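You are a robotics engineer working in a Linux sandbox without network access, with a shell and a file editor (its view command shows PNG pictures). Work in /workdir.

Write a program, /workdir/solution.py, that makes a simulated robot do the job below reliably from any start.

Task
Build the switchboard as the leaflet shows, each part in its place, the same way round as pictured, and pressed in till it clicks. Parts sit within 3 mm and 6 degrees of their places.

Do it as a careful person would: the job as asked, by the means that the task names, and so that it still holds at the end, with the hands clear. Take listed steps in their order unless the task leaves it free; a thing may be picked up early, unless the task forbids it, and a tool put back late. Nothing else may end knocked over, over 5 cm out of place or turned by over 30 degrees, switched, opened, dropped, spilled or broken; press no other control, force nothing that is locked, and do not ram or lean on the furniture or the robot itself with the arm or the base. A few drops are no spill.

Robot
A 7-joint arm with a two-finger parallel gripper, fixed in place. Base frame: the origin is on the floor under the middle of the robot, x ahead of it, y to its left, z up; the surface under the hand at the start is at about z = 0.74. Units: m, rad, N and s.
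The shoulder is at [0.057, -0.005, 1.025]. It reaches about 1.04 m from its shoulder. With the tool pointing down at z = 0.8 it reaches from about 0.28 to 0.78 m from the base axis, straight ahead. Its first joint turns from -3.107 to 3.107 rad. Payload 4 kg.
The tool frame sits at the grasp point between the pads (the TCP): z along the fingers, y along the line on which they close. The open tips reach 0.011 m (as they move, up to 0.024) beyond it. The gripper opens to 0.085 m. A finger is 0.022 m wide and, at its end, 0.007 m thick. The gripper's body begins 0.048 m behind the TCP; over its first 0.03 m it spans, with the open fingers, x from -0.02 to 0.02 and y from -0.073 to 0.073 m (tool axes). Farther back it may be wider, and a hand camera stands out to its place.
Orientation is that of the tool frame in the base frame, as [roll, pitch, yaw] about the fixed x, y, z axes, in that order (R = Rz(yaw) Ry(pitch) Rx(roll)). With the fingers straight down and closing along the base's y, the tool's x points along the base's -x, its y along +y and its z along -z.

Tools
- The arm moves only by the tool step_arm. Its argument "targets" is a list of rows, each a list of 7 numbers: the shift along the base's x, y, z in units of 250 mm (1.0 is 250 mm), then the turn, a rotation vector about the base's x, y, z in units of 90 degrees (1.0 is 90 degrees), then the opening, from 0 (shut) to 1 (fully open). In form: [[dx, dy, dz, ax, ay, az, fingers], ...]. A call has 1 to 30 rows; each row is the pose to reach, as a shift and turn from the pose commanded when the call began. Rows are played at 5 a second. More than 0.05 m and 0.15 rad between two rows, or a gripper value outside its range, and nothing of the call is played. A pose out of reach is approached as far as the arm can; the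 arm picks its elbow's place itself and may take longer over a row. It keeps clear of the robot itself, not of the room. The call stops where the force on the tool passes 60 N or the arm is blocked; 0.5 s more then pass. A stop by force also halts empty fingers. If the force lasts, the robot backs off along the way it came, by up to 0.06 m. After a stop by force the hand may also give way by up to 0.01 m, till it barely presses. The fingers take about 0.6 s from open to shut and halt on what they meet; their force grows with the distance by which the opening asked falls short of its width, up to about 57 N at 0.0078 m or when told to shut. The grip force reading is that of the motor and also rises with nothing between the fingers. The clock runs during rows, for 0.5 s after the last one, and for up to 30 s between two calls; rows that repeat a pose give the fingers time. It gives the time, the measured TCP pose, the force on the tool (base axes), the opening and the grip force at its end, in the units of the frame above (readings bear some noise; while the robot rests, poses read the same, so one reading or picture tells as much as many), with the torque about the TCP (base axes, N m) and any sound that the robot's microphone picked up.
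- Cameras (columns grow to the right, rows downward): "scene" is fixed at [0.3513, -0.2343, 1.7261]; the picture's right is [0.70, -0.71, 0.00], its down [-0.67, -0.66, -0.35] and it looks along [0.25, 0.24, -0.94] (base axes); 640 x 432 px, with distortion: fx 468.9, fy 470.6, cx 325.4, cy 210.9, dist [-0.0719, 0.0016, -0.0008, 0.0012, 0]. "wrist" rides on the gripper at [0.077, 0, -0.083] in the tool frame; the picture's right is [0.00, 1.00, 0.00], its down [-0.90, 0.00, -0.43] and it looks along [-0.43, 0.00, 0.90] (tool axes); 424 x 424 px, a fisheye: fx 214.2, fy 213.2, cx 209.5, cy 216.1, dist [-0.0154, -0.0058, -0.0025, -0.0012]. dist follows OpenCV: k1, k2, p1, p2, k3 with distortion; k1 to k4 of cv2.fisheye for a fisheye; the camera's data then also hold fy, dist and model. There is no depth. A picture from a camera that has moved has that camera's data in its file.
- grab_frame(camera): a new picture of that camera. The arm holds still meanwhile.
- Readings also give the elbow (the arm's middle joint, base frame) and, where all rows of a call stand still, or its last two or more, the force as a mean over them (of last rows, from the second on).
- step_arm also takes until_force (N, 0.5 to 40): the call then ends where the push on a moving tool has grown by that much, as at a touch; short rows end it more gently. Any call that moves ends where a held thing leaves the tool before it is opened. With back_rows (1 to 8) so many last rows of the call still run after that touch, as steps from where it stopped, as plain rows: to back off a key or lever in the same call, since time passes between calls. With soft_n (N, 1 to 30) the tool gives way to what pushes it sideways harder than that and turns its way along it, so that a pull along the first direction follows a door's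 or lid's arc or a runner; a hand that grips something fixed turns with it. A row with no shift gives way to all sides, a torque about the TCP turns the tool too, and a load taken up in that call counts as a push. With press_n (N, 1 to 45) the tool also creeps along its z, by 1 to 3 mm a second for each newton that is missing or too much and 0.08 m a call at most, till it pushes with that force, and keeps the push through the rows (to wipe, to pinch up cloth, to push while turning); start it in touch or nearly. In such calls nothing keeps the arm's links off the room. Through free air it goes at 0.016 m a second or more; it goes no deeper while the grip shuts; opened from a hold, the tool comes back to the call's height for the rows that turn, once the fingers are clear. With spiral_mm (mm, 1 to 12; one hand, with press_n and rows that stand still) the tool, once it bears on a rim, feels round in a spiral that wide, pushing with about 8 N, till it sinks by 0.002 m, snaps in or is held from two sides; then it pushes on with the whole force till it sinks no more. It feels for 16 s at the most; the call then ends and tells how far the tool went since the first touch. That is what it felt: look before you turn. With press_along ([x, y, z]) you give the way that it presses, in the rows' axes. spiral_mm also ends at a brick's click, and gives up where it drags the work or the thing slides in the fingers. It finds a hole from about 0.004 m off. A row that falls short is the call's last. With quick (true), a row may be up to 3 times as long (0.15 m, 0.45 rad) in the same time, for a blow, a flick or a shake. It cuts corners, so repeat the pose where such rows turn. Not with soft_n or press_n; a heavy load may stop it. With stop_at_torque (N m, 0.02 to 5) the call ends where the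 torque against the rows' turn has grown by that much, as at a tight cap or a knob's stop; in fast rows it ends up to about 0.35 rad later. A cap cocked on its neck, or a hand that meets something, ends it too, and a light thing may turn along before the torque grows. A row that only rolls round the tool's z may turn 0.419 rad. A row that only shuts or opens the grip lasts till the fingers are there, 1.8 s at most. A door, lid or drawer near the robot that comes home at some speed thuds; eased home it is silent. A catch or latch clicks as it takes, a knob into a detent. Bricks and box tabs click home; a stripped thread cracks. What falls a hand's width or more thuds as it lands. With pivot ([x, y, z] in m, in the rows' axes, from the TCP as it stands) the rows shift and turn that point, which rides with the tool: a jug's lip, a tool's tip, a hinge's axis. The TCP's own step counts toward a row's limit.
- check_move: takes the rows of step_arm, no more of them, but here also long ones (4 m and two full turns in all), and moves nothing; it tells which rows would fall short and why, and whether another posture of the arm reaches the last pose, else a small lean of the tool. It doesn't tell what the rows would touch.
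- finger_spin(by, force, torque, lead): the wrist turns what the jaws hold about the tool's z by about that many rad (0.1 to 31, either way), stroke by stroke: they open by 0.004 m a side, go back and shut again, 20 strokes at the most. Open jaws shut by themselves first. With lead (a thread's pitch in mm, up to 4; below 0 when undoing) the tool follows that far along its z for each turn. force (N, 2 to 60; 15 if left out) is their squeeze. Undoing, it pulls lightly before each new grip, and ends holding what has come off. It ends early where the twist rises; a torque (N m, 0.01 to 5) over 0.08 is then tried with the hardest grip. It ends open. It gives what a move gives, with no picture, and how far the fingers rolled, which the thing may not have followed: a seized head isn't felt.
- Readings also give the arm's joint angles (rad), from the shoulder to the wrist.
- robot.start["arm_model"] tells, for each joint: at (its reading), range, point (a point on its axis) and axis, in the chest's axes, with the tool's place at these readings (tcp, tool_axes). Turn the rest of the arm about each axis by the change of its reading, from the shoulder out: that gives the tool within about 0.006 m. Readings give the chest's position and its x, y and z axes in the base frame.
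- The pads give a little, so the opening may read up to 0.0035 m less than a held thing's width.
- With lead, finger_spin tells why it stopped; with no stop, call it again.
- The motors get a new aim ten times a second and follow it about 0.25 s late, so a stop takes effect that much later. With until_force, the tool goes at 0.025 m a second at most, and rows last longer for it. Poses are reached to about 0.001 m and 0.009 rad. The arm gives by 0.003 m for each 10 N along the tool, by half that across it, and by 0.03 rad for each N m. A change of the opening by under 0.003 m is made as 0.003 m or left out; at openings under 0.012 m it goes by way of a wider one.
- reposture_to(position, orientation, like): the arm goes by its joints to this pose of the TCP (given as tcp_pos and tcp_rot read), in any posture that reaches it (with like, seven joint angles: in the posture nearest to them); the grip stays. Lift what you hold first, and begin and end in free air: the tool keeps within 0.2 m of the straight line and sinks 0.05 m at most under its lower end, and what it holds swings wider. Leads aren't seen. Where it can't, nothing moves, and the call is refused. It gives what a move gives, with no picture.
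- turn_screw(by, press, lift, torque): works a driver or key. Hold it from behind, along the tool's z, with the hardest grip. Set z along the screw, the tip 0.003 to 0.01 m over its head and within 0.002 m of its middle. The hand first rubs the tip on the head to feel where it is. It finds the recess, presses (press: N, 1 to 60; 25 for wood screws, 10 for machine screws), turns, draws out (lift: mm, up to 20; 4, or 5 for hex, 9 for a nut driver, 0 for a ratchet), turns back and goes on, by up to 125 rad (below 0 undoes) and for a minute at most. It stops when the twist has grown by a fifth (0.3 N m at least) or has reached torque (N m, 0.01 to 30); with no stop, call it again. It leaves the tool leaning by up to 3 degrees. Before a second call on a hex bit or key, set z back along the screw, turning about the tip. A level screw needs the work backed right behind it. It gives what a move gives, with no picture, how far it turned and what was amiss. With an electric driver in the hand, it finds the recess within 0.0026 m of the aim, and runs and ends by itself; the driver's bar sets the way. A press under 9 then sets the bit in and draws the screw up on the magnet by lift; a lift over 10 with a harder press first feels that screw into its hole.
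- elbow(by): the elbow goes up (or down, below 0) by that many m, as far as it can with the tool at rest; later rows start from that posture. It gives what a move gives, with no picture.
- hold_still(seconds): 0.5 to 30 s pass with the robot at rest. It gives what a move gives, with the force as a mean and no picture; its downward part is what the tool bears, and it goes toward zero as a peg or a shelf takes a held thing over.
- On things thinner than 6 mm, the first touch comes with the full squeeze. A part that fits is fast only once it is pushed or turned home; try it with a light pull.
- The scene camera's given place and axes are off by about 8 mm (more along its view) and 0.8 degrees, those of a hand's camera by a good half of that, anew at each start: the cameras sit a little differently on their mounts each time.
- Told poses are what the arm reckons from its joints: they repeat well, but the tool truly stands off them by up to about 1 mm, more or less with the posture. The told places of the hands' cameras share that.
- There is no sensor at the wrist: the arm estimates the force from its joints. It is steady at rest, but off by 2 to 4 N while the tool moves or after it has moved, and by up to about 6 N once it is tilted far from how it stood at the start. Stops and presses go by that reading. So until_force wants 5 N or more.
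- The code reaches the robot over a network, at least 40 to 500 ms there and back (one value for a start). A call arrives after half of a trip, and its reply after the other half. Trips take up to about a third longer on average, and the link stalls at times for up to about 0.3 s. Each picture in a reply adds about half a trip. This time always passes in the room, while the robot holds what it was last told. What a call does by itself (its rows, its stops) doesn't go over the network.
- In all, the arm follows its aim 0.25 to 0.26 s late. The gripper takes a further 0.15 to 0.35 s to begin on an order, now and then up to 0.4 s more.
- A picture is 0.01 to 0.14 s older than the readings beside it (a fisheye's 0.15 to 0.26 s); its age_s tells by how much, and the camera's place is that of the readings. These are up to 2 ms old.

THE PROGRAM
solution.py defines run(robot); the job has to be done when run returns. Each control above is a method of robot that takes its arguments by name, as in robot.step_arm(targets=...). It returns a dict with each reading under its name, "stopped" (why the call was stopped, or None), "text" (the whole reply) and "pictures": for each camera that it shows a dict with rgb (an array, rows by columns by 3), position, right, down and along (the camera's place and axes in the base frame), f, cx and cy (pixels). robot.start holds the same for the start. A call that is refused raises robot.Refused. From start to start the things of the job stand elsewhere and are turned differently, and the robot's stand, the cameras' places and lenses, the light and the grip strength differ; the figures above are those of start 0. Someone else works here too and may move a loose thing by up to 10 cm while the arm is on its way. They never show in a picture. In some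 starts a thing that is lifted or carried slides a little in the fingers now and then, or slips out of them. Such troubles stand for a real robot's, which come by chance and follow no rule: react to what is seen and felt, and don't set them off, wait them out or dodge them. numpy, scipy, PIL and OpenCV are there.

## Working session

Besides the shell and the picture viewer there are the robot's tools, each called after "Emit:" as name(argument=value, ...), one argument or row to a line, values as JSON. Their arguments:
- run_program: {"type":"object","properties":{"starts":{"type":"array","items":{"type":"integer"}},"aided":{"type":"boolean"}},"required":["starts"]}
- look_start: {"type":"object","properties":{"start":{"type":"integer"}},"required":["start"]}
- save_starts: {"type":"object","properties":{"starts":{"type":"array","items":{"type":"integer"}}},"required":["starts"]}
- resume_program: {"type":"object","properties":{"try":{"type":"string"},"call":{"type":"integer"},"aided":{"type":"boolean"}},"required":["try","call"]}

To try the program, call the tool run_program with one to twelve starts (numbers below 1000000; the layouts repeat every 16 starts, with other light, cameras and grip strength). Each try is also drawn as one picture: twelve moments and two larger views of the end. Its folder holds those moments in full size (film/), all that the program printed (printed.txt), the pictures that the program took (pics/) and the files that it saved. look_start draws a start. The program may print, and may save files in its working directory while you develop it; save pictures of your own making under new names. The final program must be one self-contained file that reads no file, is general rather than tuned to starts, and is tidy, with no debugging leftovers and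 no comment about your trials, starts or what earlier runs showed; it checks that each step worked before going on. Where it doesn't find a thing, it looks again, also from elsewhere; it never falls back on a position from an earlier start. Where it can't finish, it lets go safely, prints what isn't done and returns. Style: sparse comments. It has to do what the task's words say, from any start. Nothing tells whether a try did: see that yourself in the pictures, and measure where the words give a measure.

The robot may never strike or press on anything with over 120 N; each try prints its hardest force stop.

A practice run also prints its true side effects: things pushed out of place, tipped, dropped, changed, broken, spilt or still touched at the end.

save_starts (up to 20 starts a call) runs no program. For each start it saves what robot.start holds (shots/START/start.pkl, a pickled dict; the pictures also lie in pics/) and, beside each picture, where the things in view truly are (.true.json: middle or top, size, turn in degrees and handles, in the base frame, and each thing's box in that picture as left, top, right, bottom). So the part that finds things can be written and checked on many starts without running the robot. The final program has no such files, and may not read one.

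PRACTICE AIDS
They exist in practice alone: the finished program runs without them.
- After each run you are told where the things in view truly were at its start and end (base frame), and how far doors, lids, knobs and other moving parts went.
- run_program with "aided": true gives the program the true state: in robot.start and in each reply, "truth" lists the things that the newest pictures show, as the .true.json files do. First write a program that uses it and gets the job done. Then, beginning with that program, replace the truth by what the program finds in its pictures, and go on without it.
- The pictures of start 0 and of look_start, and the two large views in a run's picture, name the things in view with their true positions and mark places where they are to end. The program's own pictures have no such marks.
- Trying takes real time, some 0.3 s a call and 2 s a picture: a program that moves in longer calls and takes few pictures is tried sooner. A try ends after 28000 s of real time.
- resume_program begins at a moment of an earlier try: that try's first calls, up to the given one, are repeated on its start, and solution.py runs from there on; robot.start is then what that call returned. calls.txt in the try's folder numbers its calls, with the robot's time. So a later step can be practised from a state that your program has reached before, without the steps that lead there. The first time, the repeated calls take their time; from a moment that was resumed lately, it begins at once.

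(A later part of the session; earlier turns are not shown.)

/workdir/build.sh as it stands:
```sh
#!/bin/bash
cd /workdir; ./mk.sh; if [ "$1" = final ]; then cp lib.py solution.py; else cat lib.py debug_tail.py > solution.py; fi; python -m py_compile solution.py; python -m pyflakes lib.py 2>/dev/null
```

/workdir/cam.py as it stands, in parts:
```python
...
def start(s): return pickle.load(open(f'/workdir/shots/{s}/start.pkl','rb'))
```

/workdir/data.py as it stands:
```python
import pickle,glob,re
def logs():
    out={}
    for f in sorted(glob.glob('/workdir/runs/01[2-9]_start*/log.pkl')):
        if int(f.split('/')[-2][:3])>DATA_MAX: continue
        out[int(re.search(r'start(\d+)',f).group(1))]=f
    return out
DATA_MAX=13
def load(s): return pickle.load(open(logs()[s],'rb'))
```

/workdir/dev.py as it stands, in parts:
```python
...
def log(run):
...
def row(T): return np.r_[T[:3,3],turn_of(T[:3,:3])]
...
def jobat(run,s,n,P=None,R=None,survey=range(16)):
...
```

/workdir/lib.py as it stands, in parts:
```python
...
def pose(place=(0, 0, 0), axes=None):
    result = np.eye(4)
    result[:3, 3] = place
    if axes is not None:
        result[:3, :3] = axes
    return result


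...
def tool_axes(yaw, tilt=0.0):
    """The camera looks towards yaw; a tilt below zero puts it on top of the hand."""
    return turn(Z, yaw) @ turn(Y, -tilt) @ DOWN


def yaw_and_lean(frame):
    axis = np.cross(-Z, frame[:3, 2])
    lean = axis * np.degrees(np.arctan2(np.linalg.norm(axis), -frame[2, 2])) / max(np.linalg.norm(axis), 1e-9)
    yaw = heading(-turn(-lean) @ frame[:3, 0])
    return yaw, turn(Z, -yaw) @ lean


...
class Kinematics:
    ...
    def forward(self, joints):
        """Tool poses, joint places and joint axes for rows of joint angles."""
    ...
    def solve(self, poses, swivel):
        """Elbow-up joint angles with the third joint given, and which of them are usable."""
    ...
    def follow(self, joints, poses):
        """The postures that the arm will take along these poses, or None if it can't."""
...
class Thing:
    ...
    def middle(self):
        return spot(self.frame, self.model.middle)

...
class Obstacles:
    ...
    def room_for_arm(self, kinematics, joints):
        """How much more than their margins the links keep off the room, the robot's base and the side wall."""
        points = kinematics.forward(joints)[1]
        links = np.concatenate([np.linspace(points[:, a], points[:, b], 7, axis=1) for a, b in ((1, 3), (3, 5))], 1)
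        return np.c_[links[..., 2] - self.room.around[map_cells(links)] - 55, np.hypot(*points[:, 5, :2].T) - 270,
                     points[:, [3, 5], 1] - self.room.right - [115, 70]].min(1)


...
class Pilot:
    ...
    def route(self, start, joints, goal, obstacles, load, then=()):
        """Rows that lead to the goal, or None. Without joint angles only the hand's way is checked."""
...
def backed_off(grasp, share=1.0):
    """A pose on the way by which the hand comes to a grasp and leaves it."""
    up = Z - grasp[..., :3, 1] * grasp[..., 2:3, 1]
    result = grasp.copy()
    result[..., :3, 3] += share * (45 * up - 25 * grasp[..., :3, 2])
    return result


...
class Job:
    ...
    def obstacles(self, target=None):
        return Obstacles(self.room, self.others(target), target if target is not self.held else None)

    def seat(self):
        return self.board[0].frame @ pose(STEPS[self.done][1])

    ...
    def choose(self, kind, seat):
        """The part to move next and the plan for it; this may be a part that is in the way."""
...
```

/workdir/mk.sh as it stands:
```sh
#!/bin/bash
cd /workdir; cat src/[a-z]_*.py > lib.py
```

```bash
cd /workdir; grep "choose\|!!\|##\|fingers  0\|refit" runs/038_start1000/trace.txt | cut -c1-230 | head -50; echo; for r in runs/036_*; do echo $r $(grep -c lift_elbow $r/trace.txt) $(grep -c rise_to $r/trace.txt) $(grep -c "reposture" $r/trace.txt); grep "!!\|##" $r/trace.txt | grep -v "heard: snap$\|60 N\|left the\|no way there\|out of reach$" | cut -c1-220 | head -6; done
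```

```text
1062.6 choose  switch [539.1,189.3,765.9 y-90 l-0,0] -> <switch [373.0, 175.0, 757.5] up[0.0, 0.0, -1.0] yaw 17 m 0.74> <grip y w44.3 o58.3 c0.0> [374.0,176.0,775.0 y-90 l0,0] False  (11.0s)
1096.1  refit <switch [373.0, 175.0, 757.5] up[0.0, 0.0, -1.0] yaw 17 m 0.00>   -> True <switch [374.6, 174.9, 757.5] up[0.0, 0.0, -1.0] yaw 20 m 0.74> pic 16 TRUE d [-1.6, 0.1, -1.5] yaw -162.0 tilt 176 lead 0.03 (0.0s)
1099.8  refit <switch [374.6, 174.9, 757.5] up[0.0, 0.0, -1.0] yaw 20 m 0.00>   -> True <switch [374.2, 174.9, 757.5] up[0.0, 0.0, -1.0] yaw 19 m 0.66> pic 17 TRUE d [-1.2, 0.1, -1.5] yaw -162.0 tilt 176 lead 0.03 (0.0s)
1102.2  fingers  0 -> None tcp [377.7,176.0,765.5 y-160 l-0,-10] F [-1.0, 0.0, 1.0] w 44.8 clicks 0 q [0.5, 0.7, 0.1, 2.0, -0.1, 0.7, -0.0]  (0.0s)
1113.5 choose  switch [539.1,189.3,765.9 y-90 l-0,0] -> <switch [374.0, 176.0, 757.5] up[0.0, 0.0, -1.0] yaw 90 m 0.74> <grip y w44.3 o58.3 c1.2> [374.0,193.4,749.3 y-90 l-10,0] False  (3.6s)
1124.5  refit <switch [374.0, 176.0, 757.5] up[0.0, 0.0, -1.0] yaw 90 m 0.00>   -> True <switch [375.1, 175.5, 757.5] up[0.0, 0.0, -1.0] yaw 86 m 0.71> pic 18 TRUE d [-0.1, -0.5, -1.5] yaw -90.0 tilt 176 lead 0.03 (0.0s)
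1128.2  refit <switch [375.1, 175.5, 757.5] up[0.0, 0.0, -1.0] yaw 86 m 0.00>   -> True <switch [374.8, 174.4, 757.5] up[0.0, 0.0, -1.0] yaw 86 m 0.79> pic 19 TRUE d [0.2, 0.6, -1.5] yaw -90.0 tilt 176 lead 0.03 (0.1s)
1130.7  fingers  0 -> None tcp [373.4,161.3,766.0 y86 l-0,-40] F [-1.0, -1.0, 2.0] w 44.8 clicks 0 q [-0.0, 0.8, 0.2, 2.3, -1.5, 0.8, 0.0]  (0.0s)
1132.0  ## stopped stopped in row 4: the held thing left the tool; the commanded pose is now the measured one
1132.0 pick !! Trouble the part left the fingers
1133.4  travel !! NoWay no way there
1133.4  travel !! NoWay no way there
1133.4  travel !! NoWay no way there
1190.7 choose  switch [539.1,189.3,765.9 y-90 l-0,0] -> <switch [422.8, 91.4, 750.6] up[-1.0, 0.0, 0.07] yaw -131 m 0.86> <grip y w44.3 o58.3 c0.0> [374.0,193.4,749.3 y-90 l-10,0] False  (2.5s)
1208.9  refit <switch [422.8, 91.4, 750.6] up[-1.0, 0.0, 0.07] yaw -131 m 0.00>   -> True <switch [422.9, 90.8, 750.6] up[-1.0, 0.0, 0.07] yaw -132 m 0.84> pic 35 TRUE d [0.1, 0.2, 0.4] yaw -131.0 tilt 85 lead 0.08 (0.0s)
1212.7  refit <switch [422.9, 90.8, 750.6] up[-1.0, 0.0, 0.07] yaw -132 m 0.00>   -> True <switch [422.5, 90.5, 750.6] up[-1.0, 0.0, 0.07] yaw -132 m 0.61> pic 36 TRUE d [0.5, 0.5, 0.4] yaw -131.0 tilt 85 lead 0.08 (0.1s)
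1215.3  fingers  0 -> None tcp [418.1,85.7,768.3 y-132 l-0,-4] F [-1.0, 0.0, 2.0] w 44.4 clicks 0 q [0.3, 0.6, 0.0, 2.1, 0.1, 0.5, 0.5]  (0.0s)
1225.6 choose  switch [539.1,189.3,765.9 y-90 l-0,0] -> <switch [374.0, 176.0, 750.6] up[-1.0, 0.0, 0.07] yaw -90 m 0.86> <grip y w44.3 o58.3 c0.6> [374.0,176.0,740.0 y135 l0,0] False  (2.5s)
1235.7  refit <switch [374.0, 176.0, 750.6] up[-1.0, 0.0, 0.07] yaw -90 m 0.00>   -> True <switch [374.2, 178.4, 750.6] up[-1.0, 0.0, 0.07] yaw -91 m 0.74> pic 37 TRUE d [-0.2, -1.4, 0.4] yaw -89.0 tilt 85 lead 0.08 (0.0s)
1239.4  refit <switch [374.2, 178.4, 750.6] up[-1.0, 0.0, 0.07] yaw -91 m 0.00>   -> True <switch [375.7, 176.8, 750.6] up[-1.0, 0.0, 0.07] yaw -96 m 0.76> pic 38 TRUE d [-1.7, 0.2, 0.4] yaw -89.0 tilt 85 lead 0.08 (0.0s)
1241.5  fingers  0 -> None tcp [373.2,156.0,765.2 y89 l0,-45] F [-1.0, -2.0, 1.0] w 44.4 clicks 0 q [-0.1, 0.9, 0.2, 2.3, -1.4, 0.9, 0.0]  (0.0s)
1250.4   ## stopped stopped in row 12: the held thing left the tool; the commanded pose is now the measured one
1250.4  travel !! Trouble the part left the fingers
1250.4 lay !! Trouble the part left the fingers
1251.8  travel !! NoWay no way there
1251.8  travel !! NoWay no way there
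1251.8  travel !! NoWay no way there
1251.8  travel !! NoWay no way there
1269.2  travel !! NoWay no way there
1316.4 choose  switch [539.1,189.3,765.9 y-90 l-0,0] -> <switch [392.4, 180.0, 750.6] up[-1.0, 0.0, 0.07] yaw 81 m 0.85> <grip y w44.3 o58.3 c0.6> [374.0,176.0,740.0 y135 l0,0] False  (2.1s)
1333.0  refit <switch [392.4, 180.0, 750.6] up[-1.0, 0.0, 0.07] yaw 81 m 0.00>   -> True <switch [392.4, 178.8, 750.6] up[-1.0, 0.0, 0.07] yaw 79 m 0.83> pic 55 TRUE d [-0.4, 1.2, 0.4] yaw 80.0 tilt 85 lead 0.15 (0.0s)
1336.7  refit <switch [392.4, 178.8, 750.6] up[-1.0, 0.0, 0.07] yaw 79 m 0.00>   -> True <switch [392.5, 177.4, 750.6] up[-1.0, 0.0, 0.07] yaw 80 m 0.78> pic 56 TRUE d [-0.5, 2.6, 0.4] yaw 80.0 tilt 85 lead 0.15 (0.0s)
1339.1  fingers  0 -> None tcp [397.0,200.9,765.4 y-101 l0,-46] F [-2.0, 2.0, 6.0] w 44.4 clicks 0 q [0.9, 1.1, 0.1, 1.4, 0.3, 1.4, 0.4]  (0.0s)
1351.0 choose  switch [539.1,189.3,765.9 y-90 l-0,0] -> <switch [374.0, 176.0, 757.5] up[0.0, 0.0, 1.0] yaw 135 m 0.85> <grip y w44.3 o58.3 c0.0> [539.1,189.3,765.9 y-90 l-0,0] True  (0.3s)
1354.1  refit <switch [374.0, 176.0, 757.5] up[0.0, 0.0, 1.0] yaw 135 m 0.00>   -> True <switch [374.6, 175.4, 757.5] up[0.0, 0.0, 1.0] yaw 135 m 0.81> pic 57 TRUE d [-0.6, -0.4, 0.5] yaw 135.0 tilt 0 lead 0.15 (0.1s)
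1358.0  refit <switch [374.6, 175.4, 757.5] up[0.0, 0.0, 1.0] yaw 135 m 0.00>   -> True <switch [375.0, 174.7, 757.5] up[0.0, 0.0, 1.0] yaw 135 m 0.77> pic 58 TRUE d [-1.0, 0.3, 0.5] yaw 135.0 tilt 0 lead 0.15 (0.1s)
1360.2  fingers  0 -> None tcp [374.6,175.2,783.0 y-45 l-0,0] F [-1.0, -0.0, 1.0] w 44.4 clicks 0 q [0.2, 0.6, -0.4, 2.1, 0.5, 0.5, 1.4]  (0.0s)
1370.3   refit_held <switch [539.4, 188.9, 829.9] up[-0.0, 0.0, 1.0] yaw -90 m 0.85>  [539.3,189.0,855.4 y90 l-0,-0] -> True <switch [539.1, 188.7, 827.7] up[-0.0, -0.0, 1.0] yaw -90 m 0.68> pic 59 TRUE d [-0.1, -0.7, -0.7] yaw -9
1381.4  fingers  0 -> None tcp [538.0,189.5,848.4 y91 l-0,-0] F [-0.0, -0.0, 1.0] w 0.0 clicks 0 q [0.7, 0.7, 0.6, 1.6, -0.5, 1.0, -1.6]  (0.0s)
1396.6   ## heard: snap
1399.0 choose  cover [575.1,200.5,785.9 y-90 l-0,0] -> <cover [519.8, -213.7, 754.8] up[0.0, 0.0, 1.0] yaw 95 m 0.91> <grip y w25.8 o38.8 c0.0> [575.1,200.5,785.9 y-90 l-0,0] True  (0.0s)
1408.1  refit <cover [519.8, -213.7, 754.8] up[0.0, 0.0, 1.0] yaw 95 m 0.00>   -> True <cover [520.5, -213.9, 755.8] up[-0.02, -0.0, 1.0] yaw 95 m 0.91> pic 60 TRUE d [-0.5, -0.1, -1.8] yaw -85.0 tilt 0 lead 0.00 (0.1s)
1412.0  refit <cover [520.5, -213.9, 755.8] up[-0.02, -0.0, 1.0] yaw 95 m 0.00>   -> True <cover [520.7, -213.7, 756.0] up[-0.01, -0.0, 1.0] yaw 95 m 0.99> pic 61 TRUE d [-0.7, -0.3, -2.0] yaw -85.0 tilt 0 lead 0.00 (0.1s)
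1413.9  fingers  0 -> None tcp [515.9,-168.5,778.8 y-85 l0,-1] F [-1.0, -0.0, 2.0] w 26.0 clicks 0 q [-0.5, 0.8, -0.2, 1.7, 0.3, 0.7, 1.8]  (0.0s)
1422.9   refit_held <cover [575.0, 200.5, 825.0] up[-0.0, -0.0, 1.0] yaw -90 m 0.99>  [575.3,155.2,848.6 y90 l-0,-0] -> True <cover [574.9, 200.1, 825.5] up[-0.0, -0.0, 1.0] yaw -90 m 0.82> pic 62 TRUE d [0.1, -0.1, -2.5] yaw 90.0
1433.5  fingers  0 -> None tcp [571.9,154.7,851.2 y90 l0,-0] F [-0.0, -0.0, -0.0] w 0.0 clicks 0 q [0.6, 0.8, 0.6, 1.5, -0.5, 1.0, -1.5]  (0.0s)
1453.1   ## heard: snap
1455.5 choose  knob [611.1,155.5,797.9 y-90 l-0,0] -> <knob [701.3, -311.4, 747.5] up[0.0, 0.0, 1.0] yaw -15 m 0.70> <grip x w24.0 o38.0 c0.9> [368.0,232.0,740.0 y-90 l0,0] False  (1.7s)
1466.9  refit <knob [701.3, -311.4, 747.5] up[0.0, 0.0, 1.0] yaw -15 m 0.00>   -> True <knob [701.9, -312.1, 747.5] up[0.0, 0.0, 1.0] yaw -15 m 0.78> pic 63 TRUE d [-0.9, 1.1, -0.5] yaw 6.0 tilt 0 lead 0.00 (0.0s)
1470.6  refit <knob [701.9, -312.1, 747.5] up[0.0, 0.0, 1.0] yaw -15 m 0.00>   -> True <knob [703.1, -314.8, 747.5] up[0.0, 0.0, 1.0] yaw -14 m 0.77> pic 64 TRUE d [-2.1, 3.8, -0.5] yaw 6.0 tilt 0 lead 0.00 (0.0s)

runs/036_start1000 7 1 2
 616.1 pick !! Lost the grip on the bell push failed
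runs/036_start1006 15 1 2
1127.3 pick !! Lost the grip on the cover failed
runs/036_start73 14 1 2
 466.1 pick !! Lost the grip on the switch failed
runs/036_start74 18 5 6
runs/036_start75 12 0 1
runs/036_start76 18 0 1
 437.3 pick !! Lost the switch is no longer there
runs/036_start77 8 3 4
runs/036_start79 18 0 1
```

```bash
cd /workdir; ./build.sh; rm -rf src_039; cp -r src src_039
```

```text
(no output)
```

Emit:
run_program(
  starts=[80,81,82,83,84,85,86,87],
  aided=true,
)

```text
start 80: the program ran to its end; ended at 1272 s after 688 calls; force stops 1, the hardest at 60 N; side effects: none; picture: runs/039_start80/film.png
truly, at the start (base frame, m): module frame middle [0.534, -0.011, 0.754], turned -165.0 degrees; light switch module middle [0.723, 0.265, 0.751], turned 113.0 degrees; light switch module middle [0.799, 0.324, 0.751], turned -60.0 degrees; light switch module middle [0.748, -0.001, 0.751], turned 137.0 degrees; light switch module middle [0.683, -0.248, 0.751], turned -131.0 degrees; fan dimmer module middle [0.673, -0.157, 0.761], turned -93.0 degrees; pilot lamp module middle [0.736, 0.189, 0.751], turned 31.0 degrees; fuse module middle [0.693, 0.056, 0.757], turned -88.0 degrees; bell push module middle [0.736, -0.088, 0.757], turned -72.0 degrees; light switch module middle [0.867, -0.223, 0.751], turned -71.0 degrees; socket module middle [0.732, 0.111, 0.756], turned -71.0 degrees; dimmer knob middle [0.687, -0.307, 0.747], turned -91.0 degrees; cover plate middle [0.486, -0.24, 0.752], turned 12.0 degrees; plate rest middle [0.572, -0.01, 0.745], turned -90.0 degrees; inlet elbow middle [0.517, 0.382, 0.77], turned -90.0 degrees; fitting stand middle [0.585, 0.373, 0.752], turned -90.0 degrees
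truly, at the end (base frame, m): light switch module middle [0.611, 0.212, 0.783], turned -90.0 degrees; light switch module middle [0.611, 0.189, 0.783], turned -90.0 degrees; light switch module middle [0.611, 0.234, 0.783], turned -90.0 degrees; light switch module middle [0.611, 0.257, 0.783], turned -90.0 degrees; fan dimmer module middle [0.611, 0.155, 0.786], turned 90.0 degrees; pilot lamp module middle [0.539, 0.256, 0.782], turned 90.0 degrees; fuse module middle [0.539, 0.234, 0.782], turned -90.0 degrees; bell push module middle [0.539, 0.211, 0.783], turned -90.0 degrees; light switch module middle [0.539, 0.189, 0.783], turned -90.0 degrees; socket module middle [0.539, 0.155, 0.781], turned -90.0 degrees; dimmer knob middle [0.611, 0.155, 0.805], turned -11.0 degrees; cover plate middle [0.575, 0.2, 0.789], turned -90.0 degrees; plate rest middle [0.572, -0.011, 0.745], turned -90.0 degrees; plate rest middle [0.552, -0.219, 0.745], turned -84.0 degrees; inlet elbow middle [0.517, 0.382, 0.77], turned -90.0 degrees
trying again: the part left the fingers
frame: clicked in
switch: clicked in
switch: clicked in
trying again: the part left the fingers
switch: clicked in
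switch: clicked in
dimmer: clicked in
bell push: clicked in
fuse: clicked in
lamp: clicked in
socket: clicked in
switch: clicked in
trying again: the part left the fingers
cover: clicked in
knob: clicked in
robot 1272s real 1288s cpu 130s pics 140 rss 338

start 81: the program ran to its end; ended at 1106 s after 586 calls; force stops 0; side effects: none; picture: runs/039_start81/film.png
truly, at the start (base frame, m): module frame middle [0.468, -0.091, 0.751], turned 178.0 degrees; light switch module middle [0.756, 0.241, 0.751], turned -10.0 degrees; light switch module middle [0.675, 0.181, 0.751], turned -88.0 degrees; light switch module middle [0.656, -0.063, 0.757], turned -102.0 degrees; light switch module middle [0.669, -0.352, 0.751], turned -104.0 degrees; fan dimmer module middle [0.742, -0.212, 0.761], turned -14.0 degrees; pilot lamp module middle [0.743, 0.132, 0.751], turned -143.0 degrees; fuse module middle [0.737, -0.056, 0.757], turned -64.0 degrees; bell push module middle [0.636, -0.144, 0.751], turned 84.0 degrees; light switch module middle [0.804, -0.382, 0.751], turned 172.0 degrees; socket module middle [0.681, 0.019, 0.756], turned -150.0 degrees; dimmer knob middle [0.735, -0.297, 0.747], turned -24.0 degrees; cover plate middle [0.477, -0.342, 0.75], turned 169.0 degrees; plate rest middle [0.546, -0.32, 0.745], turned -97.0 degrees; plate rest middle [0.506, -0.114, 0.745], turned -105.0 degrees
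truly, at the end (base frame, m): module frame middle [0.575, 0.1, 0.781], turned -90.0 degrees; light switch module middle [0.611, 0.089, 0.783], turned -90.0 degrees; light switch module middle [0.611, 0.134, 0.783], turned -90.0 degrees; light switch module middle [0.611, 0.156, 0.783], turned -90.0 degrees; light switch module middle [0.611, 0.111, 0.783], turned -90.0 degrees; fan dimmer module middle [0.611, 0.055, 0.786], turned -90.0 degrees; pilot lamp module middle [0.539, 0.156, 0.782], turned -90.0 degrees; fuse module middle [0.539, 0.134, 0.782], turned 90.0 degrees; bell push module middle [0.539, 0.111, 0.783], turned -90.0 degrees; light switch module middle [0.539, 0.089, 0.783], turned -90.0 degrees; socket module middle [0.539, 0.055, 0.781], turned -90.0 degrees; dimmer knob middle [0.611, 0.055, 0.805], turned -151.0 degrees; cover plate middle [0.575, 0.1, 0.789], turned 90.0 degrees; plate rest middle [0.506, -0.114, 0.745], turned -105.0 degrees; inlet elbow middle [0.517, 0.282, 0.77], turned -90.0 degrees; filter spout middle [0.623, 0.273, 0.828], turned -90.0 degrees
frame: clicked in
switch: clicked in
switch: clicked in
switch: clicked in
trying again: the switch is no longer there
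switch: clicked in
dimmer: clicked in
bell push: clicked in
fuse: clicked in
lamp: clicked in
socket: clicked in
switch: clicked in
cover: clicked in
knob: clicked in
robot 1106s real 1144s cpu 111s pics 98 rss 267

start 82: the program ran to its end; ended at 1240 s after 585 calls; force stops 2, the hardest at 60 N; side effects: none; picture: runs/039_start82/film.png
truly, at the start (base frame, m): module frame middle [0.449, -0.018, 0.754], turned 169.0 degrees; light switch module middle [0.7, 0.237, 0.751], turned -103.0 degrees; light switch module middle [0.748, 0.175, 0.751], turned 0.0 degrees; light switch module middle [0.665, 0.127, 0.757], turned 10.0 degrees; light switch module middle [0.723, 0.04, 0.751], turned 102.0 degrees; fan dimmer module middle [0.856, -0.28, 0.761], turned -126.0 degrees; pilot lamp module middle [0.777, 0.34, 0.751], turned 176.0 degrees; fuse module middle [0.646, -0.056, 0.751], turned 128.0 degrees; bell push module middle [0.729, -0.068, 0.757], turned -78.0 degrees; light switch module middle [0.745, -0.169, 0.751], turned 85.0 degrees; socket module middle [0.727, 0.104, 0.756], turned -82.0 degrees; dimmer knob middle [0.709, -0.262, 0.747], turned 72.0 degrees; cover plate middle [0.591, -0.236, 0.754], turned -92.0 degrees; plate rest middle [0.591, -0.236, 0.745], turned -92.0 degrees; plate rest middle [0.514, -0.017, 0.745], turned -83.0 degrees; switchboard leaflet middle [0.884, 0.06, 0.873], turned -90.0 degrees
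truly, at the end (base frame, m): module frame middle [0.575, 0.2, 0.781], turned -90.0 degrees; light switch module middle [0.611, 0.211, 0.783], turned -90.0 degrees; light switch module middle [0.539, 0.189, 0.783], turned -90.0 degrees; light switch module middle [0.611, 0.256, 0.783], turned -91.0 degrees; light switch module middle [0.611, 0.234, 0.783], turned -90.0 degrees; fan dimmer module middle [0.611, 0.155, 0.786], turned 90.0 degrees; pilot lamp module middle [0.539, 0.257, 0.782], turned -90.0 degrees; fuse module middle [0.539, 0.234, 0.782], turned 90.0 degrees; bell push module middle [0.539, 0.212, 0.783], turned -90.0 degrees; light switch module middle [0.611, 0.189, 0.783], turned -90.0 degrees; socket module middle [0.539, 0.155, 0.781], turned -90.0 degrees; dimmer knob middle [0.611, 0.155, 0.805], turned -39.0 degrees; cover plate middle [0.575, 0.2, 0.789], turned -90.0 degrees; plate rest middle [0.514, -0.017, 0.745], turned -83.0 degrees; plate rest middle [0.591, -0.236, 0.745], turned -92.0 degrees; inlet elbow middle [0.517, 0.382, 0.77], turned -90.0 degrees
frame: clicked in
switch: clicked in
trying again: the grip on the switch failed
switch: clicked in
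switch: clicked in
switch: clicked in
dimmer: clicked in
bell push: clicked in
fuse: clicked in
lamp: clicked in
socket: clicked in
switch: clicked in
cover: clicked in
knob: clicked in
robot 1240s real 1213s cpu 98s pics 97 rss 289

start 83: the program ran to its end; ended at 1691 s after 778 calls; force stops 0; side effects: none; picture: runs/039_start83/film.png
truly, at the start (base frame, m): module frame middle [0.474, -0.089, 0.751], turned 170.0 degrees; light switch module middle [0.729, 0.135, 0.757], turned -86.0 degrees; light switch module middle [0.682, -0.029, 0.751], turned 70.0 degrees; light switch module middle [0.742, -0.148, 0.751], turned -39.0 degrees; light switch module middle [0.705, -0.421, 0.751], turned 72.0 degrees; fan dimmer module middle [0.738, 0.072, 0.761], turned -60.0 degrees; pilot lamp module middle [0.71, 0.222, 0.751], turned 95.0 degrees; fuse module middle [0.72, 0.277, 0.751], turned 66.0 degrees; bell push module middle [0.818, -0.293, 0.751], turned 123.0 degrees; light switch module middle [0.717, -0.296, 0.751], turned 66.0 degrees; socket module middle [0.791, 0.266, 0.756], turned 65.0 degrees; dimmer knob middle [0.888, -0.301, 0.747], turned -76.0 degrees; cover plate middle [0.541, -0.334, 0.754], turned 16.0 degrees; plate rest middle [0.572, -0.32, 0.745], turned -90.0 degrees; plate rest middle [0.553, -0.13, 0.745], turned -99.0 degrees
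truly, at the end (base frame, m): light switch module middle [0.611, 0.134, 0.783], turned -91.0 degrees; light switch module middle [0.611, 0.156, 0.783], turned -90.0 degrees; light switch module middle [0.611, 0.111, 0.783], turned -90.0 degrees; light switch module middle [0.539, 0.089, 0.783], turned -90.0 degrees; fan dimmer module middle [0.611, 0.055, 0.786], turned 90.0 degrees; pilot lamp module middle [0.539, 0.156, 0.782], turned 90.0 degrees; fuse module middle [0.539, 0.134, 0.782], turned -90.0 degrees; bell push module middle [0.539, 0.111, 0.783], turned -90.0 degrees; light switch module middle [0.611, 0.089, 0.783], turned -90.0 degrees; socket module middle [0.539, 0.055, 0.781], turned -90.0 degrees; dimmer knob middle [0.611, 0.055, 0.805], turned 22.0 degrees; cover plate middle [0.575, 0.1, 0.789], turned 90.0 degrees; plate rest middle [0.553, -0.13, 0.745], turned -99.0 degrees; inlet elbow middle [0.515, 0.282, 0.77], turned -91.0 degrees; filter spout middle [0.621, 0.272, 0.828], turned -91.0 degrees; fitting stand middle [0.583, 0.273, 0.752], turned -91.0 degrees
frame: clicked in
switch: clicked in
switch: clicked in
switch: clicked in
switch: clicked in
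dimmer: clicked in
trying again: the bell push is no longer there
bell push: clicked in
fuse: clicked in
lamp: clicked in
socket: clicked in
switch: clicked in
cover: clicked in
knob: clicked in
robot 1691s real 1573s cpu 148s pics 127 rss 416

start 84: the program ran to its end; ended at 1505 s after 782 calls; force stops 0; side effects: none; picture: runs/039_start84/film.png
truly, at the start (base frame, m): module frame middle [0.539, -0.11, 0.754], turned 66.0 degrees; light switch module middle [0.674, 0.207, 0.751], turned 24.0 degrees; light switch module middle [0.791, 0.255, 0.751], turned -131.0 degrees; light switch module middle [0.724, -0.079, 0.751], turned 51.0 degrees; light switch module middle [0.697, -0.204, 0.751], turned 82.0 degrees; fan dimmer module middle [0.7, -0.323, 0.761], turned -69.0 degrees; pilot lamp module middle [0.716, 0.137, 0.751], turned -15.0 degrees; fuse module middle [0.715, 0.068, 0.751], turned -78.0 degrees; bell push module middle [0.742, -0.143, 0.757], turned -96.0 degrees; light switch module middle [0.877, -0.303, 0.751], turned -13.0 degrees; socket module middle [0.693, -0.007, 0.756], turned -111.0 degrees; dimmer knob middle [0.857, -0.371, 0.747], turned -179.0 degrees; cover plate middle [0.548, -0.341, 0.754], turned 82.0 degrees; plate rest middle [0.563, -0.118, 0.745], turned -93.0 degrees; plate rest middle [0.572, -0.32, 0.745], turned -90.0 degrees
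truly, at the end (base frame, m): module frame middle [0.575, 0.1, 0.781], turned -90.0 degrees; light switch module middle [0.611, 0.157, 0.783], turned -90.0 degrees; light switch module middle [0.611, 0.089, 0.783], turned -90.0 degrees; light switch module middle [0.611, 0.112, 0.783], turned -90.0 degrees; light switch module middle [0.611, 0.134, 0.783], turned -90.0 degrees; fan dimmer module middle [0.611, 0.055, 0.786], turned 90.0 degrees; pilot lamp module middle [0.539, 0.156, 0.782], turned -90.0 degrees; fuse module middle [0.539, 0.134, 0.782], turned 90.0 degrees; bell push module middle [0.539, 0.111, 0.783], turned -90.0 degrees; light switch module middle [0.539, 0.089, 0.783], turned -90.0 degrees; socket module middle [0.539, 0.055, 0.781], turned -90.0 degrees; dimmer knob middle [0.611, 0.055, 0.805], turned 1.0 degrees; cover plate middle [0.575, 0.1, 0.789], turned -90.0 degrees; plate rest middle [0.563, -0.118, 0.745], turned -93.0 degrees; inlet elbow middle [0.517, 0.282, 0.77], turned -90.0 degrees; filter spout middle [0.623, 0.273, 0.828], turned -90.0 degrees
frame: clicked in
switch: clicked in
switch: clicked in
switch: clicked in
switch: clicked in
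dimmer: clicked in
bell push: clicked in
trying again: the part left the fingers
fuse: clicked in
lamp: clicked in
trying again: the part left the fingers
socket: clicked in
trying again: the part left the fingers
trying again: the switch is no longer there
switch: clicked in
cover: clicked in
knob: clicked in
robot 1505s real 1489s cpu 173s pics 162 rss 420

start 85: the program ran to its end; ended at 1343 s after 642 calls; force stops 0; side effects: none; picture: runs/039_start85/film.png
truly, at the start (base frame, m): module frame middle [0.47, -0.011, 0.753], turned 179.0 degrees; light switch module middle [0.718, 0.291, 0.751], turned 119.0 degrees; light switch module middle [0.716, 0.21, 0.751], turned -38.0 degrees; light switch module middle [0.708, -0.006, 0.757], turned -98.0 degrees; light switch module middle [0.818, -0.284, 0.751], turned 170.0 degrees; fan dimmer module middle [0.71, -0.155, 0.761], turned 48.0 degrees; pilot lamp module middle [0.73, 0.138, 0.751], turned -62.0 degrees; fuse module middle [0.797, -0.192, 0.751], turned -39.0 degrees; bell push module middle [0.741, -0.065, 0.757], turned -92.0 degrees; light switch module middle [0.743, -0.272, 0.757], turned -100.0 degrees; socket module middle [0.71, 0.062, 0.756], turned -95.0 degrees; dimmer knob middle [0.711, -0.325, 0.747], turned 175.0 degrees; cover plate middle [0.55, -0.247, 0.752], turned 173.0 degrees
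truly, at the end (base frame, m): light switch module middle [0.611, 0.211, 0.783], turned -90.0 degrees; light switch module middle [0.611, 0.234, 0.783], turned -90.0 degrees; light switch module middle [0.611, 0.256, 0.783], turned -90.0 degrees; light switch module middle [0.539, 0.189, 0.783], turned -90.0 degrees; fan dimmer module middle [0.611, 0.155, 0.786], turned -90.0 degrees; pilot lamp module middle [0.539, 0.256, 0.782], turned -90.0 degrees; fuse module middle [0.539, 0.234, 0.782], turned -90.0 degrees; bell push module middle [0.539, 0.211, 0.783], turned -90.0 degrees; light switch module middle [0.611, 0.189, 0.783], turned -90.0 degrees; socket module middle [0.539, 0.155, 0.781], turned -90.0 degrees; dimmer knob middle [0.611, 0.155, 0.805], turned 52.0 degrees; cover plate middle [0.575, 0.2, 0.789], turned 90.0 degrees; plate rest middle [0.551, -0.028, 0.745], turned -102.0 degrees; plate rest middle [0.572, -0.22, 0.745], turned -90.0 degrees; inlet elbow middle [0.517, 0.382, 0.77], turned -90.0 degrees
frame: clicked in
trying again: the grip on the switch failed
switch: clicked in
switch: clicked in
switch: clicked in
switch: clicked in
dimmer: clicked in
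bell push: clicked in
fuse: clicked in
lamp: clicked in
socket: clicked in
trying again: stopped in row 20: the arm was blocked (upper arm on something outside); the commanded pose is now the measured one
switch: clicked in
cover: clicked in
knob: clicked in
robot 1343s real 1321s cpu 122s pics 113 rss 269

start 86: the program ran to its end; ended at 1385 s after 704 calls; force stops 2, the hardest at 60 N; side effects: none; picture: runs/039_start86/film.png
truly, at the start (base frame, m): module frame middle [0.556, -0.123, 0.754], turned -91.0 degrees; light switch module middle [0.734, 0.071, 0.751], turned 68.0 degrees; light switch module middle [0.731, -0.071, 0.751], turned -5.0 degrees; light switch module middle [0.673, -0.119, 0.751], turned 98.0 degrees; light switch module middle [0.685, -0.341, 0.751], turned -99.0 degrees; fan dimmer module middle [0.71, -0.245, 0.761], turned 87.0 degrees; pilot lamp module middle [0.724, 0.137, 0.751], turned -88.0 degrees; fuse module middle [0.742, 0.204, 0.751], turned -87.0 degrees; bell push module middle [0.671, -0.048, 0.751], turned 118.0 degrees; light switch module middle [0.885, -0.308, 0.751], turned 136.0 degrees; socket module middle [0.715, 0.015, 0.756], turned -90.0 degrees; dimmer knob middle [0.878, -0.374, 0.747], turned 135.0 degrees; cover plate middle [0.541, -0.335, 0.754], turned -87.0 degrees; plate rest middle [0.556, -0.123, 0.745], turned -91.0 degrees; plate rest middle [0.541, -0.335, 0.745], turned -87.0 degrees
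truly, at the end (base frame, m): module frame middle [0.575, 0.1, 0.781], turned -90.0 degrees; light switch module middle [0.611, 0.111, 0.783], turned -90.0 degrees; light switch module middle [0.611, 0.134, 0.783], turned -90.0 degrees; light switch module middle [0.611, 0.156, 0.783], turned -90.0 degrees; light switch module middle [0.611, 0.089, 0.783], turned -90.0 degrees; fan dimmer module middle [0.611, 0.055, 0.786], turned 90.0 degrees; pilot lamp module middle [0.539, 0.156, 0.782], turned -90.0 degrees; fuse module middle [0.539, 0.134, 0.782], turned -90.0 degrees; bell push module middle [0.539, 0.111, 0.783], turned -90.0 degrees; light switch module middle [0.539, 0.089, 0.783], turned -90.0 degrees; socket module middle [0.539, 0.055, 0.781], turned -90.0 degrees; dimmer knob middle [0.611, 0.055, 0.805], turned 82.0 degrees; cover plate middle [0.575, 0.1, 0.789], turned -90.0 degrees; plate rest middle [0.556, -0.123, 0.745], turned -91.0 degrees; inlet elbow middle [0.517, 0.282, 0.77], turned -90.0 degrees; filter spout middle [0.623, 0.273, 0.828], turned -90.0 degrees
frame: clicked in
switch: clicked in
trying again: the part left the fingers
switch: clicked in
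switch: clicked in
switch: clicked in
trying again: the grip on the dimmer failed
dimmer: clicked in
bell push: clicked in
fuse: clicked in
lamp: clicked in
socket: clicked in
switch: clicked in
cover: clicked in
knob: clicked in
a catch let go: pressing the cover again
robot 1385s real 1371s cpu 137s pics 123 rss 310

start 87: the program ran to its end; ended at 1139 s after 602 calls; force stops 2, the hardest at 60 N; side effects: none; picture: runs/039_start87/film.png
truly, at the start (base frame, m): module frame middle [0.486, -0.074, 0.751], turned 159.0 degrees; light switch module middle [0.808, 0.249, 0.751], turned -114.0 degrees; light switch module middle [0.737, 0.144, 0.751], turned -51.0 degrees; light switch module middle [0.713, -0.212, 0.751], turned 116.0 degrees; light switch module middle [0.766, -0.322, 0.751], turned 42.0 degrees; fan dimmer module middle [0.867, -0.314, 0.761], turned -20.0 degrees; pilot lamp module middle [0.67, 0.117, 0.751], turned -172.0 degrees; fuse module middle [0.703, -0.098, 0.751], turned 146.0 degrees; bell push module middle [0.699, -0.156, 0.757], turned -94.0 degrees; light switch module middle [0.666, -0.332, 0.751], turned -122.0 degrees; socket module middle [0.728, -0.02, 0.756], turned -27.0 degrees; dimmer knob middle [0.742, -0.402, 0.747], turned -117.0 degrees; cover plate middle [0.463, -0.277, 0.754], turned -91.0 degrees; plate rest middle [0.487, -0.316, 0.745], turned -110.0 degrees
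truly, at the end (base frame, m): module frame middle [0.575, 0.1, 0.781], turned -90.0 degrees; light switch module middle [0.539, 0.089, 0.783], turned -90.0 degrees; light switch module middle [0.611, 0.112, 0.783], turned -90.0 degrees; light switch module middle [0.611, 0.134, 0.783], turned -90.0 degrees; light switch module middle [0.611, 0.089, 0.783], turned -90.0 degrees; fan dimmer module middle [0.611, 0.055, 0.786], turned 90.0 degrees; pilot lamp module middle [0.539, 0.156, 0.782], turned -90.0 degrees; fuse module middle [0.539, 0.134, 0.782], turned -89.0 degrees; bell push module middle [0.539, 0.111, 0.783], turned -90.0 degrees; light switch module middle [0.611, 0.156, 0.783], turned -90.0 degrees; socket module middle [0.539, 0.055, 0.781], turned -90.0 degrees; dimmer knob middle [0.611, 0.055, 0.805], turned 107.0 degrees; cover plate middle [0.575, 0.1, 0.789], turned 90.0 degrees; plate rest middle [0.561, -0.119, 0.745], turned -110.0 degrees; inlet elbow middle [0.517, 0.282, 0.77], turned -90.0 degrees; filter spout middle [0.623, 0.273, 0.828], turned -90.0 degrees
frame: clicked in
switch: clicked in
switch: clicked in
switch: clicked in
switch: clicked in
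dimmer: clicked in
bell push: clicked in
fuse: clicked in
lamp: clicked in
socket: clicked in
switch: clicked in
cover: clicked in
knob: clicked in
robot 1138s real 1168s cpu 90s pics 87 rss 268
```

```bash
cd /workdir; n=$(grep -n "blocked" runs/039_start85/trace.txt | head -1 | cut -d: -f1); sed -n "$((n-16)),$((n+12))p" runs/039_start85/trace.txt | cut -c1-235; for r in runs/039_*; do echo $r; grep "!!\|##" $r/trace.txt | grep -v "heard: snap$\|60 N\|left the\|no way there\|out of reach$" | cut -c1-200 | head -6; done
```

```text
 944.4  fingers  0 -> None tcp [539.4,155.5,839.4 y90 l0,0] F [-2.0, -1.0, -0.0] w 0.0 clicks 0 q [0.7, 0.7, 0.6, 1.6, -0.5, 1.0, -1.5]  (0.0s)
 946.2  travel  [538.7,156.1,852.4 y90 l0,0]  -> None tcp [538.4,156.2,852.3 y90 l0,0] F [-0.0, -1.0, -1.0] w 0.0 clicks 0 q [0.7, 0.7, 0.6, 1.6, -0.5, 1.0, -1.5]  (0.0s)
 949.1  feel  [538.7,156.1,821.4 y90 l0,0] -> True tcp [538.3,156.0,822.3 y90 l0,-0] F [-1.0, -0.0, 2.0] w 0.0 clicks 0 q [0.7, 0.8, 0.6, 1.6, -0.5, 0.9, -1.4] stopped in row 1: the force on the tool changed by as much a (0.0s)
 951.5  push  17  -> None tcp [538.2,156.0,822.0 y90 l-0,-0] F [-1.0, -0.0, 17.0] w 0.0 clicks 0 q [0.7, 0.8, 0.6, 1.6, -0.5, 0.9, -1.4]  (0.0s)
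 953.9  push  21  -> None tcp [538.2,156.2,821.9 y90 l-0,-0] F [-0.0, -2.0, 22.0] w 0.0 clicks 0 q [0.7, 0.8, 0.6, 1.6, -0.5, 0.9, -1.4]  (0.0s)
 956.2  push  25  -> None tcp [538.1,156.2,821.9 y90 l-0,-0] F [-0.0, -2.0, 25.0] w 0.0 clicks 0 q [0.7, 0.8, 0.6, 1.6, -0.5, 0.9, -1.4]  (0.0s)
 958.6   ## heard: snap
 958.6  push  29  -> None tcp [537.9,156.4,821.0 y90 l-1,-0] F [-0.0, -2.0, 28.0] w 0.0 clicks 1 q [0.7, 0.8, 0.6, 1.6, -0.5, 0.9, -1.4]  (0.0s)
 961.1 fasten 
 961.1 choose  switch [538.8,189.8,765.9 y-90 l0,0] -> <switch [818.6, -283.1, 750.6] up[1.0, 0.0, 0.07] yaw 171 m 0.85> <grip y w44.3 o51.3 c3.2> [372.0,195.4,749.3 y90 l10,0] False  (1.8s)
 961.1 pick  <switch [818.6, -283.1, 750.6] up[1.0, 0.0, 0.07] yaw 171 m 0.85> <grip y w44.3 o51.3 c3.2>
 964.6  fingers  51.3 -> None tcp [532.7,155.1,862.2 y90 l0,0] F [1.0, -1.0, -1.0] w 51.6 clicks 0 q [0.7, 0.7, 0.7, 1.6, -0.5, 1.0, -1.5]  (0.0s)
 969.0   rise_to  470 -26.0 1010   -> None tcp [469.8,-26.4,1009.9 y90 l0,-0] F [1.0, -1.0, -0.0] w 51.6 clicks 0 q [0.5, 0.3, 0.8, 1.7, -0.3, 1.2, -1.2]  (0.0s)
 974.4   reposture  [470.0,-26.0,1010.0 y-172 l0,0]  -> None tcp [469.9,-26.3,1010.4 y-172 l-0,-0] F [-1.0, -2.0, 1.0] w 51.6 clicks 0 q [0.3, 0.3, 0.5, 1.7, -0.1, 1.2, 0.3]  (0.0s)
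 980.5   ## the upper arm leant on something, up to 47 N
 980.5   ## hardest press of base, trunk or arm so far: 45 N
 980.5   ## stopped stopped in row 20: the arm was blocked (upper arm on something outside); the commanded pose is now the measured one
 980.5  travel !! Trouble stopped in row 20: the arm was blocked (upper arm on something outside); the commanded pose is now the measured one
 980.5 pick !! Trouble stopped in row 20: the arm was blocked (upper arm on something outside); the commanded pose is now the measured one
 980.5 put_down 
 980.5 search 
 985.8    ## hardest press of base, trunk or arm so far: 45 N
 985.8   rise_to  470 -26.0 1010   -> None tcp [469.7,-26.6,1010.3 y172 l0,0] F [0.0, -2.0, -0.0] w 51.6 clicks 0 q [0.4, 0.3, 0.7, 1.7, -0.2, 1.2, 0.1]  (0.5s)
 988.8    ## hardest press of base, trunk or arm so far: 45 N
 988.8   reposture  [470.0,-26.0,1010.0 y144 l0,0]  -> None tcp [469.7,-26.1,1009.6 y144 l0,-0] F [-1.0, -1.0, -2.0] w 51.6 clicks 0 q [-0.1, 0.3, 0.0, 1.6, -0.0, 1.2, -0.6]  (0.0s)
 991.7   ## hardest press of base, trunk or arm so far: 45 N
 991.7  travel  [658.1,-161.6,934.5 y134 l-0,10]  -> None tcp [658.2,-161.9,934.4 y133 l0,10] F [0.0, -1.0, -0.0] w 51.6 clicks 0 q [-0.2, 0.7, 0.1, 1.2, 0.0, 1.1, -0.6]  (0.8s)
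 993.4   ## hardest press of base, trunk or arm so far: 45 N
 993.4  fingers  85.0 -> None tcp [658.2,-161.9,934.6 y134 l0,10] F [0.0, -1.0, -0.0] w 84.4 clicks 0 q [-0.2, 0.7, 0.1, 1.2, 0.0, 1.1, -0.6]  (0.0s)
runs/039_start80
runs/039_start81
 350.8 pick !! Lost the switch is no longer there
runs/039_start82
 237.6 pick !! Lost the grip on the switch failed
runs/039_start83
 535.5 pick !! Lost the bell push is no longer there
runs/039_start84
1243.2 pick !! Lost the switch is no longer there
runs/039_start85
 157.9 pick !! Lost the grip on the switch failed
 980.5   ## the upper arm leant on something, up to 47 N
 980.5   ## hardest press of base, trunk or arm so far: 45 N
 980.5   ## stopped stopped in row 20: the arm was blocked (upper arm on something outside); the commanded pose is now the measured one
 980.5  travel !! Trouble stopped in row 20: the arm was blocked (upper arm on something outside); the commanded pose is now the measured one
 980.5 pick !! Trouble stopped in row 20: the arm was blocked (upper arm on something outside); the commanded pose is now the measured one
runs/039_start86
 639.4 pick !! Lost the grip on the dimmer failed
1350.2   ## the tool went since the first touch: [-0.0009, 0.0042, -0.0108]
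1350.2   ## stopped stopped in row 7: it sank and bears again, or is held from two sides; the commanded pose is now the measured one
1351.2  ## heard: pop
runs/039_start87
```

```bash
cd /workdir; awk '$2>960 && $2<990' runs/039_start85/calls.txt; grep -l "leant" runs/*/trace.txt; grep -h -B3 -A3 "leant" runs/02[0-9]*/trace.txt | cut -c1-220 | head -30; cat > solution.py <<'EOF'
def run(robot):
    print(robot.start['text'])
    robot.grab_frame(camera='wrist')
    robot.grab_frame(camera='scene')
EOF
```

```text
462 961.1 s step_arm
463 964.6 s step_arm
464 969.0 s step_arm
465 974.4 s reposture_to
466 980.5 s step_arm
467 985.8 s step_arm
468 988.8 s reposture_to
runs/039_start85/trace.txt
```

Emit:
resume_program(
  try="039_start85",
  call=466,
  aided=true,
)

```text
start 85: the program ran to its end; ended at 981 s after 2 calls; force stops 0; side effects: none; picture: runs/040_start85/film.png
truly, at the start (base frame, m): module frame middle [0.47, -0.011, 0.753], turned 179.0 degrees; light switch module middle [0.718, 0.291, 0.751], turned 119.0 degrees; light switch module middle [0.716, 0.21, 0.751], turned -38.0 degrees; light switch module middle [0.708, -0.006, 0.757], turned -98.0 degrees; light switch module middle [0.818, -0.284, 0.751], turned 170.0 degrees; fan dimmer module middle [0.71, -0.155, 0.761], turned 48.0 degrees; pilot lamp module middle [0.73, 0.138, 0.751], turned -62.0 degrees; fuse module middle [0.797, -0.192, 0.751], turned -39.0 degrees; bell push module middle [0.741, -0.065, 0.757], turned -92.0 degrees; light switch module middle [0.743, -0.272, 0.757], turned -100.0 degrees; socket module middle [0.71, 0.062, 0.756], turned -95.0 degrees; dimmer knob middle [0.711, -0.325, 0.747], turned 175.0 degrees; cover plate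 middle [0.55, -0.247, 0.752], turned 173.0 degrees
truly, at the end (base frame, m): module frame middle [0.575, 0.2, 0.781], turned -90.0 degrees; light switch module middle [0.611, 0.211, 0.783], turned -90.0 degrees; light switch module middle [0.611, 0.234, 0.783], turned -90.0 degrees; light switch module middle [0.611, 0.256, 0.783], turned -90.0 degrees; light switch module middle [0.818, -0.284, 0.751], turned 170.0 degrees; fan dimmer module middle [0.611, 0.155, 0.786], turned -90.0 degrees; pilot lamp module middle [0.539, 0.256, 0.782], turned -90.0 degrees; fuse module middle [0.539, 0.234, 0.782], turned -90.0 degrees; bell push module middle [0.539, 0.211, 0.783], turned -90.0 degrees; light switch module middle [0.611, 0.189, 0.783], turned -90.0 degrees; socket module middle [0.539, 0.155, 0.781], turned -90.0 degrees; cover plate middle [0.55, -0.247, 0.752], turned 173.0 degrees; plate rest middle [0.572, -0.22, 0.745], turned -90.0 degrees; switchboard leaflet middle [0.882, 0.069, 0.873], turned -89.0 degrees; plate rest middle [0.551, -0.028, 0.745], turned -102.0 degrees
time_s: 980.5
tcp_pos: [0.7897, -0.2785, 0.8915]
tcp_rot: [3.105, -0.944, -0.121]
wrist_force: [-1.0, 1.1, -0.1]
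torque: [-0.13, -0.11, -0.31]
grip_width: 0.0516
grasp_force: 0.1
joint angles: [-0.883, 1.033, -0.799, 1.494, -0.953, -0.265, 1.632]
elbow: [0.2821, -0.2821, 1.2441]
joints allow a turn about the tool's z of: [6.283, -5.934]
the upper arm leant on something, up to 47 N
chest position: [-0.0001, -0.0, 1.0248]
chest axes: [[1.0, 0.0, 0.0], [0.0, 1.0, 0.0], [0.0, 0.0, 1.0]]
hardest press of base, trunk or arm so far: 45 N
stops so far: 1
stopped in row 20: the arm was blocked (upper arm on something outside); the commanded pose is now the measured one
```

```bash
cd /workdir; ./build.sh; ls runs | tail -1; ls runs/040_start85/pics | tail -4
```

```text
040_start85
518_wrist.json
518_wrist.png
519_scene.json
519_scene.png
```

```bash
cd /workdir; cat > t_rt.py <<'EOF'
from dev import *
P,R=log('039_start85'); n=max(i for i in P if P[i]['t']<961)
job=jobat('039_start85',5,n,P,R); print(job.room.right)
sw=[t for t in job.loose if t.kind=='switch' and t.middle[0]>800][0]
job.board+=[t for t in job.loose if abs(t.middle[0]-575)<60 and t.middle[1]>100]; job.loose=[t for t in job.loose if t not in job.board]; job.done=10
thing,grip,goal,final=job.choose('switch',job.seat()); planned=thing.frame@grip.tool; print(grip.opening,grip.cost,row(planned),yaw_and_lean(planned))
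job.arm.opening=grip.opening; K=job.arm.kinematics; ob=job.obstacles(thing); goal=backed_off(planned)
hub=pose((470,-26,1010),tool_axes(-172))
for s in 0,0.5,-0.5,1:
    j,u=K.solve(hub[None],s); rows=job.pilot.route(hub,j[0],goal,ob,np.zeros((0,3)),[planned]); print(s,rows is not None)
    if rows:
        Q=K.follow(j[0],rows+[planned]); pts=K.forward(Q)[1]; sl=ob.room_for_arm(K,Q)
        for r,q,p,k in zip(rows+[planned],Q,pts,sl): print(r[:3,3],np.round(yaw_and_lean(r)[0]),yaw_and_lean(r)[1].round(),q,p[3].round(),k.round())
        break
EOF
python t_rt.py
```

```text
-358.0
51.3 3.25 [ 814.73 -282.51  769.46  169.1   -12.86   52.18] (np.float64(171.29928332999106), array([ 0. , 34.3,  0. ]))
0 True
[ 500.07  -49.12 1010.  ] -174.0 [0. 3. 0.] [-0.11  0.31  0.02  1.6  -0.02  1.17  0.25] [ 189.  -20. 1425.] 216.0
[ 530.15  -72.25 1010.  ] -175.0 [0. 6. 0.] [-0.15  0.35  0.03  1.55 -0.04  1.14  0.28] [ 203.  -27. 1420.] 213.0
[ 560.22  -95.37 1010.  ] -177.0 [0. 9. 0.] [-0.19  0.39  0.04  1.49 -0.07  1.1   0.31] [ 218.  -36. 1413.] 190.0
[ 590.29 -118.5  1010.  ] -178.0 [ 0. 12.  0.] [-0.23  0.44  0.05  1.44 -0.1   1.06  0.34] [ 233.  -46. 1406.] 167.0
[ 620.37 -141.62 1010.  ] -180.0 [ 0. 16.  0.] [-0.26  0.48  0.05  1.37 -0.12  1.03  0.36] [ 248.  -56. 1397.] 146.0
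[ 650.44 -164.75 1010.  ] 179.0 [ 0. 19.  0.] [-0.29  0.53  0.05  1.31 -0.15  0.99  0.37] [ 264.  -67. 1387.] 125.0
[ 680.51 -187.87 1010.  ] 177.0 [ 0. 22.  0.] [-0.32  0.59  0.05  1.24 -0.17  0.96  0.39] [ 279.  -79. 1375.] 105.0
[ 710.59 -211.   1010.  ] 176.0 [ 0. 25.  0.] [-0.35  0.64  0.05  1.16 -0.2   0.93  0.39] [ 295.  -91. 1362.] 86.0
[ 740.66 -234.12 1010.  ] 174.0 [ 0. 28.  0.] [-0.37  0.7   0.05  1.08 -0.22  0.91  0.39] [ 311. -103. 1347.] 68.0
[ 770.73 -257.25 1010.  ] 173.0 [ 0. 31.  0.] [-0.39  0.76  0.05  0.98 -0.23  0.88  0.39] [ 327. -115. 1329.] 51.0
[ 800.8  -280.37 1010.  ] 171.0 [ 0. 34.  0.] [-0.4   0.83  0.05  0.88 -0.25  0.87  0.38] [ 344. -127. 1308.] 34.0
[ 800.8  -280.37 1010.  ] 171.0 [ 0. 34.  0.] [-0.4   0.83  0.05  0.88 -0.25  0.87  0.38] [ 344. -127. 1308.] 34.0
[ 800.8  -280.37  975.02] 171.0 [ 0. 34.  0.] [-0.41  0.85  0.04  0.95 -0.26  0.77  0.4 ] [ 348. -130. 1302.] 34.0
[ 800.8  -280.37  940.04] 171.0 [ 0. 34.  0.] [-0.41  0.88  0.02  1.01 -0.27  0.69  0.43] [ 355. -135. 1294.] 34.0
[ 800.8  -280.37  905.06] 171.0 [ 0. 34.  0.] [-0.42  0.91  0.01  1.06 -0.28  0.61  0.45] [ 362. -140. 1283.] 34.0
[ 800.8  -280.37  870.09] 171.0 [ 0. 34.  0.] [-0.43  0.95 -0.01  1.09 -0.29  0.53  0.48] [ 370. -147. 1269.] 34.0
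[ 800.8  -280.37  835.11] 171.0 [ 0. 34.  0.] [-0.44  1.   -0.03  1.12 -0.29  0.46  0.5 ] [ 378. -154. 1253.] 34.0
[ 800.8  -280.37  835.11] 171.0 [ 0. 34.  0.] [-0.44  1.   -0.03  1.12 -0.29  0.46  0.5 ] [ 378. -154. 1253.] 34.0
[ 814.73 -282.51  769.46] 171.0 [ 0. 34.  0.] [-0.44  1.13 -0.05  1.06 -0.3   0.39  0.52] [ 402. -165. 1206.] 32.0
```

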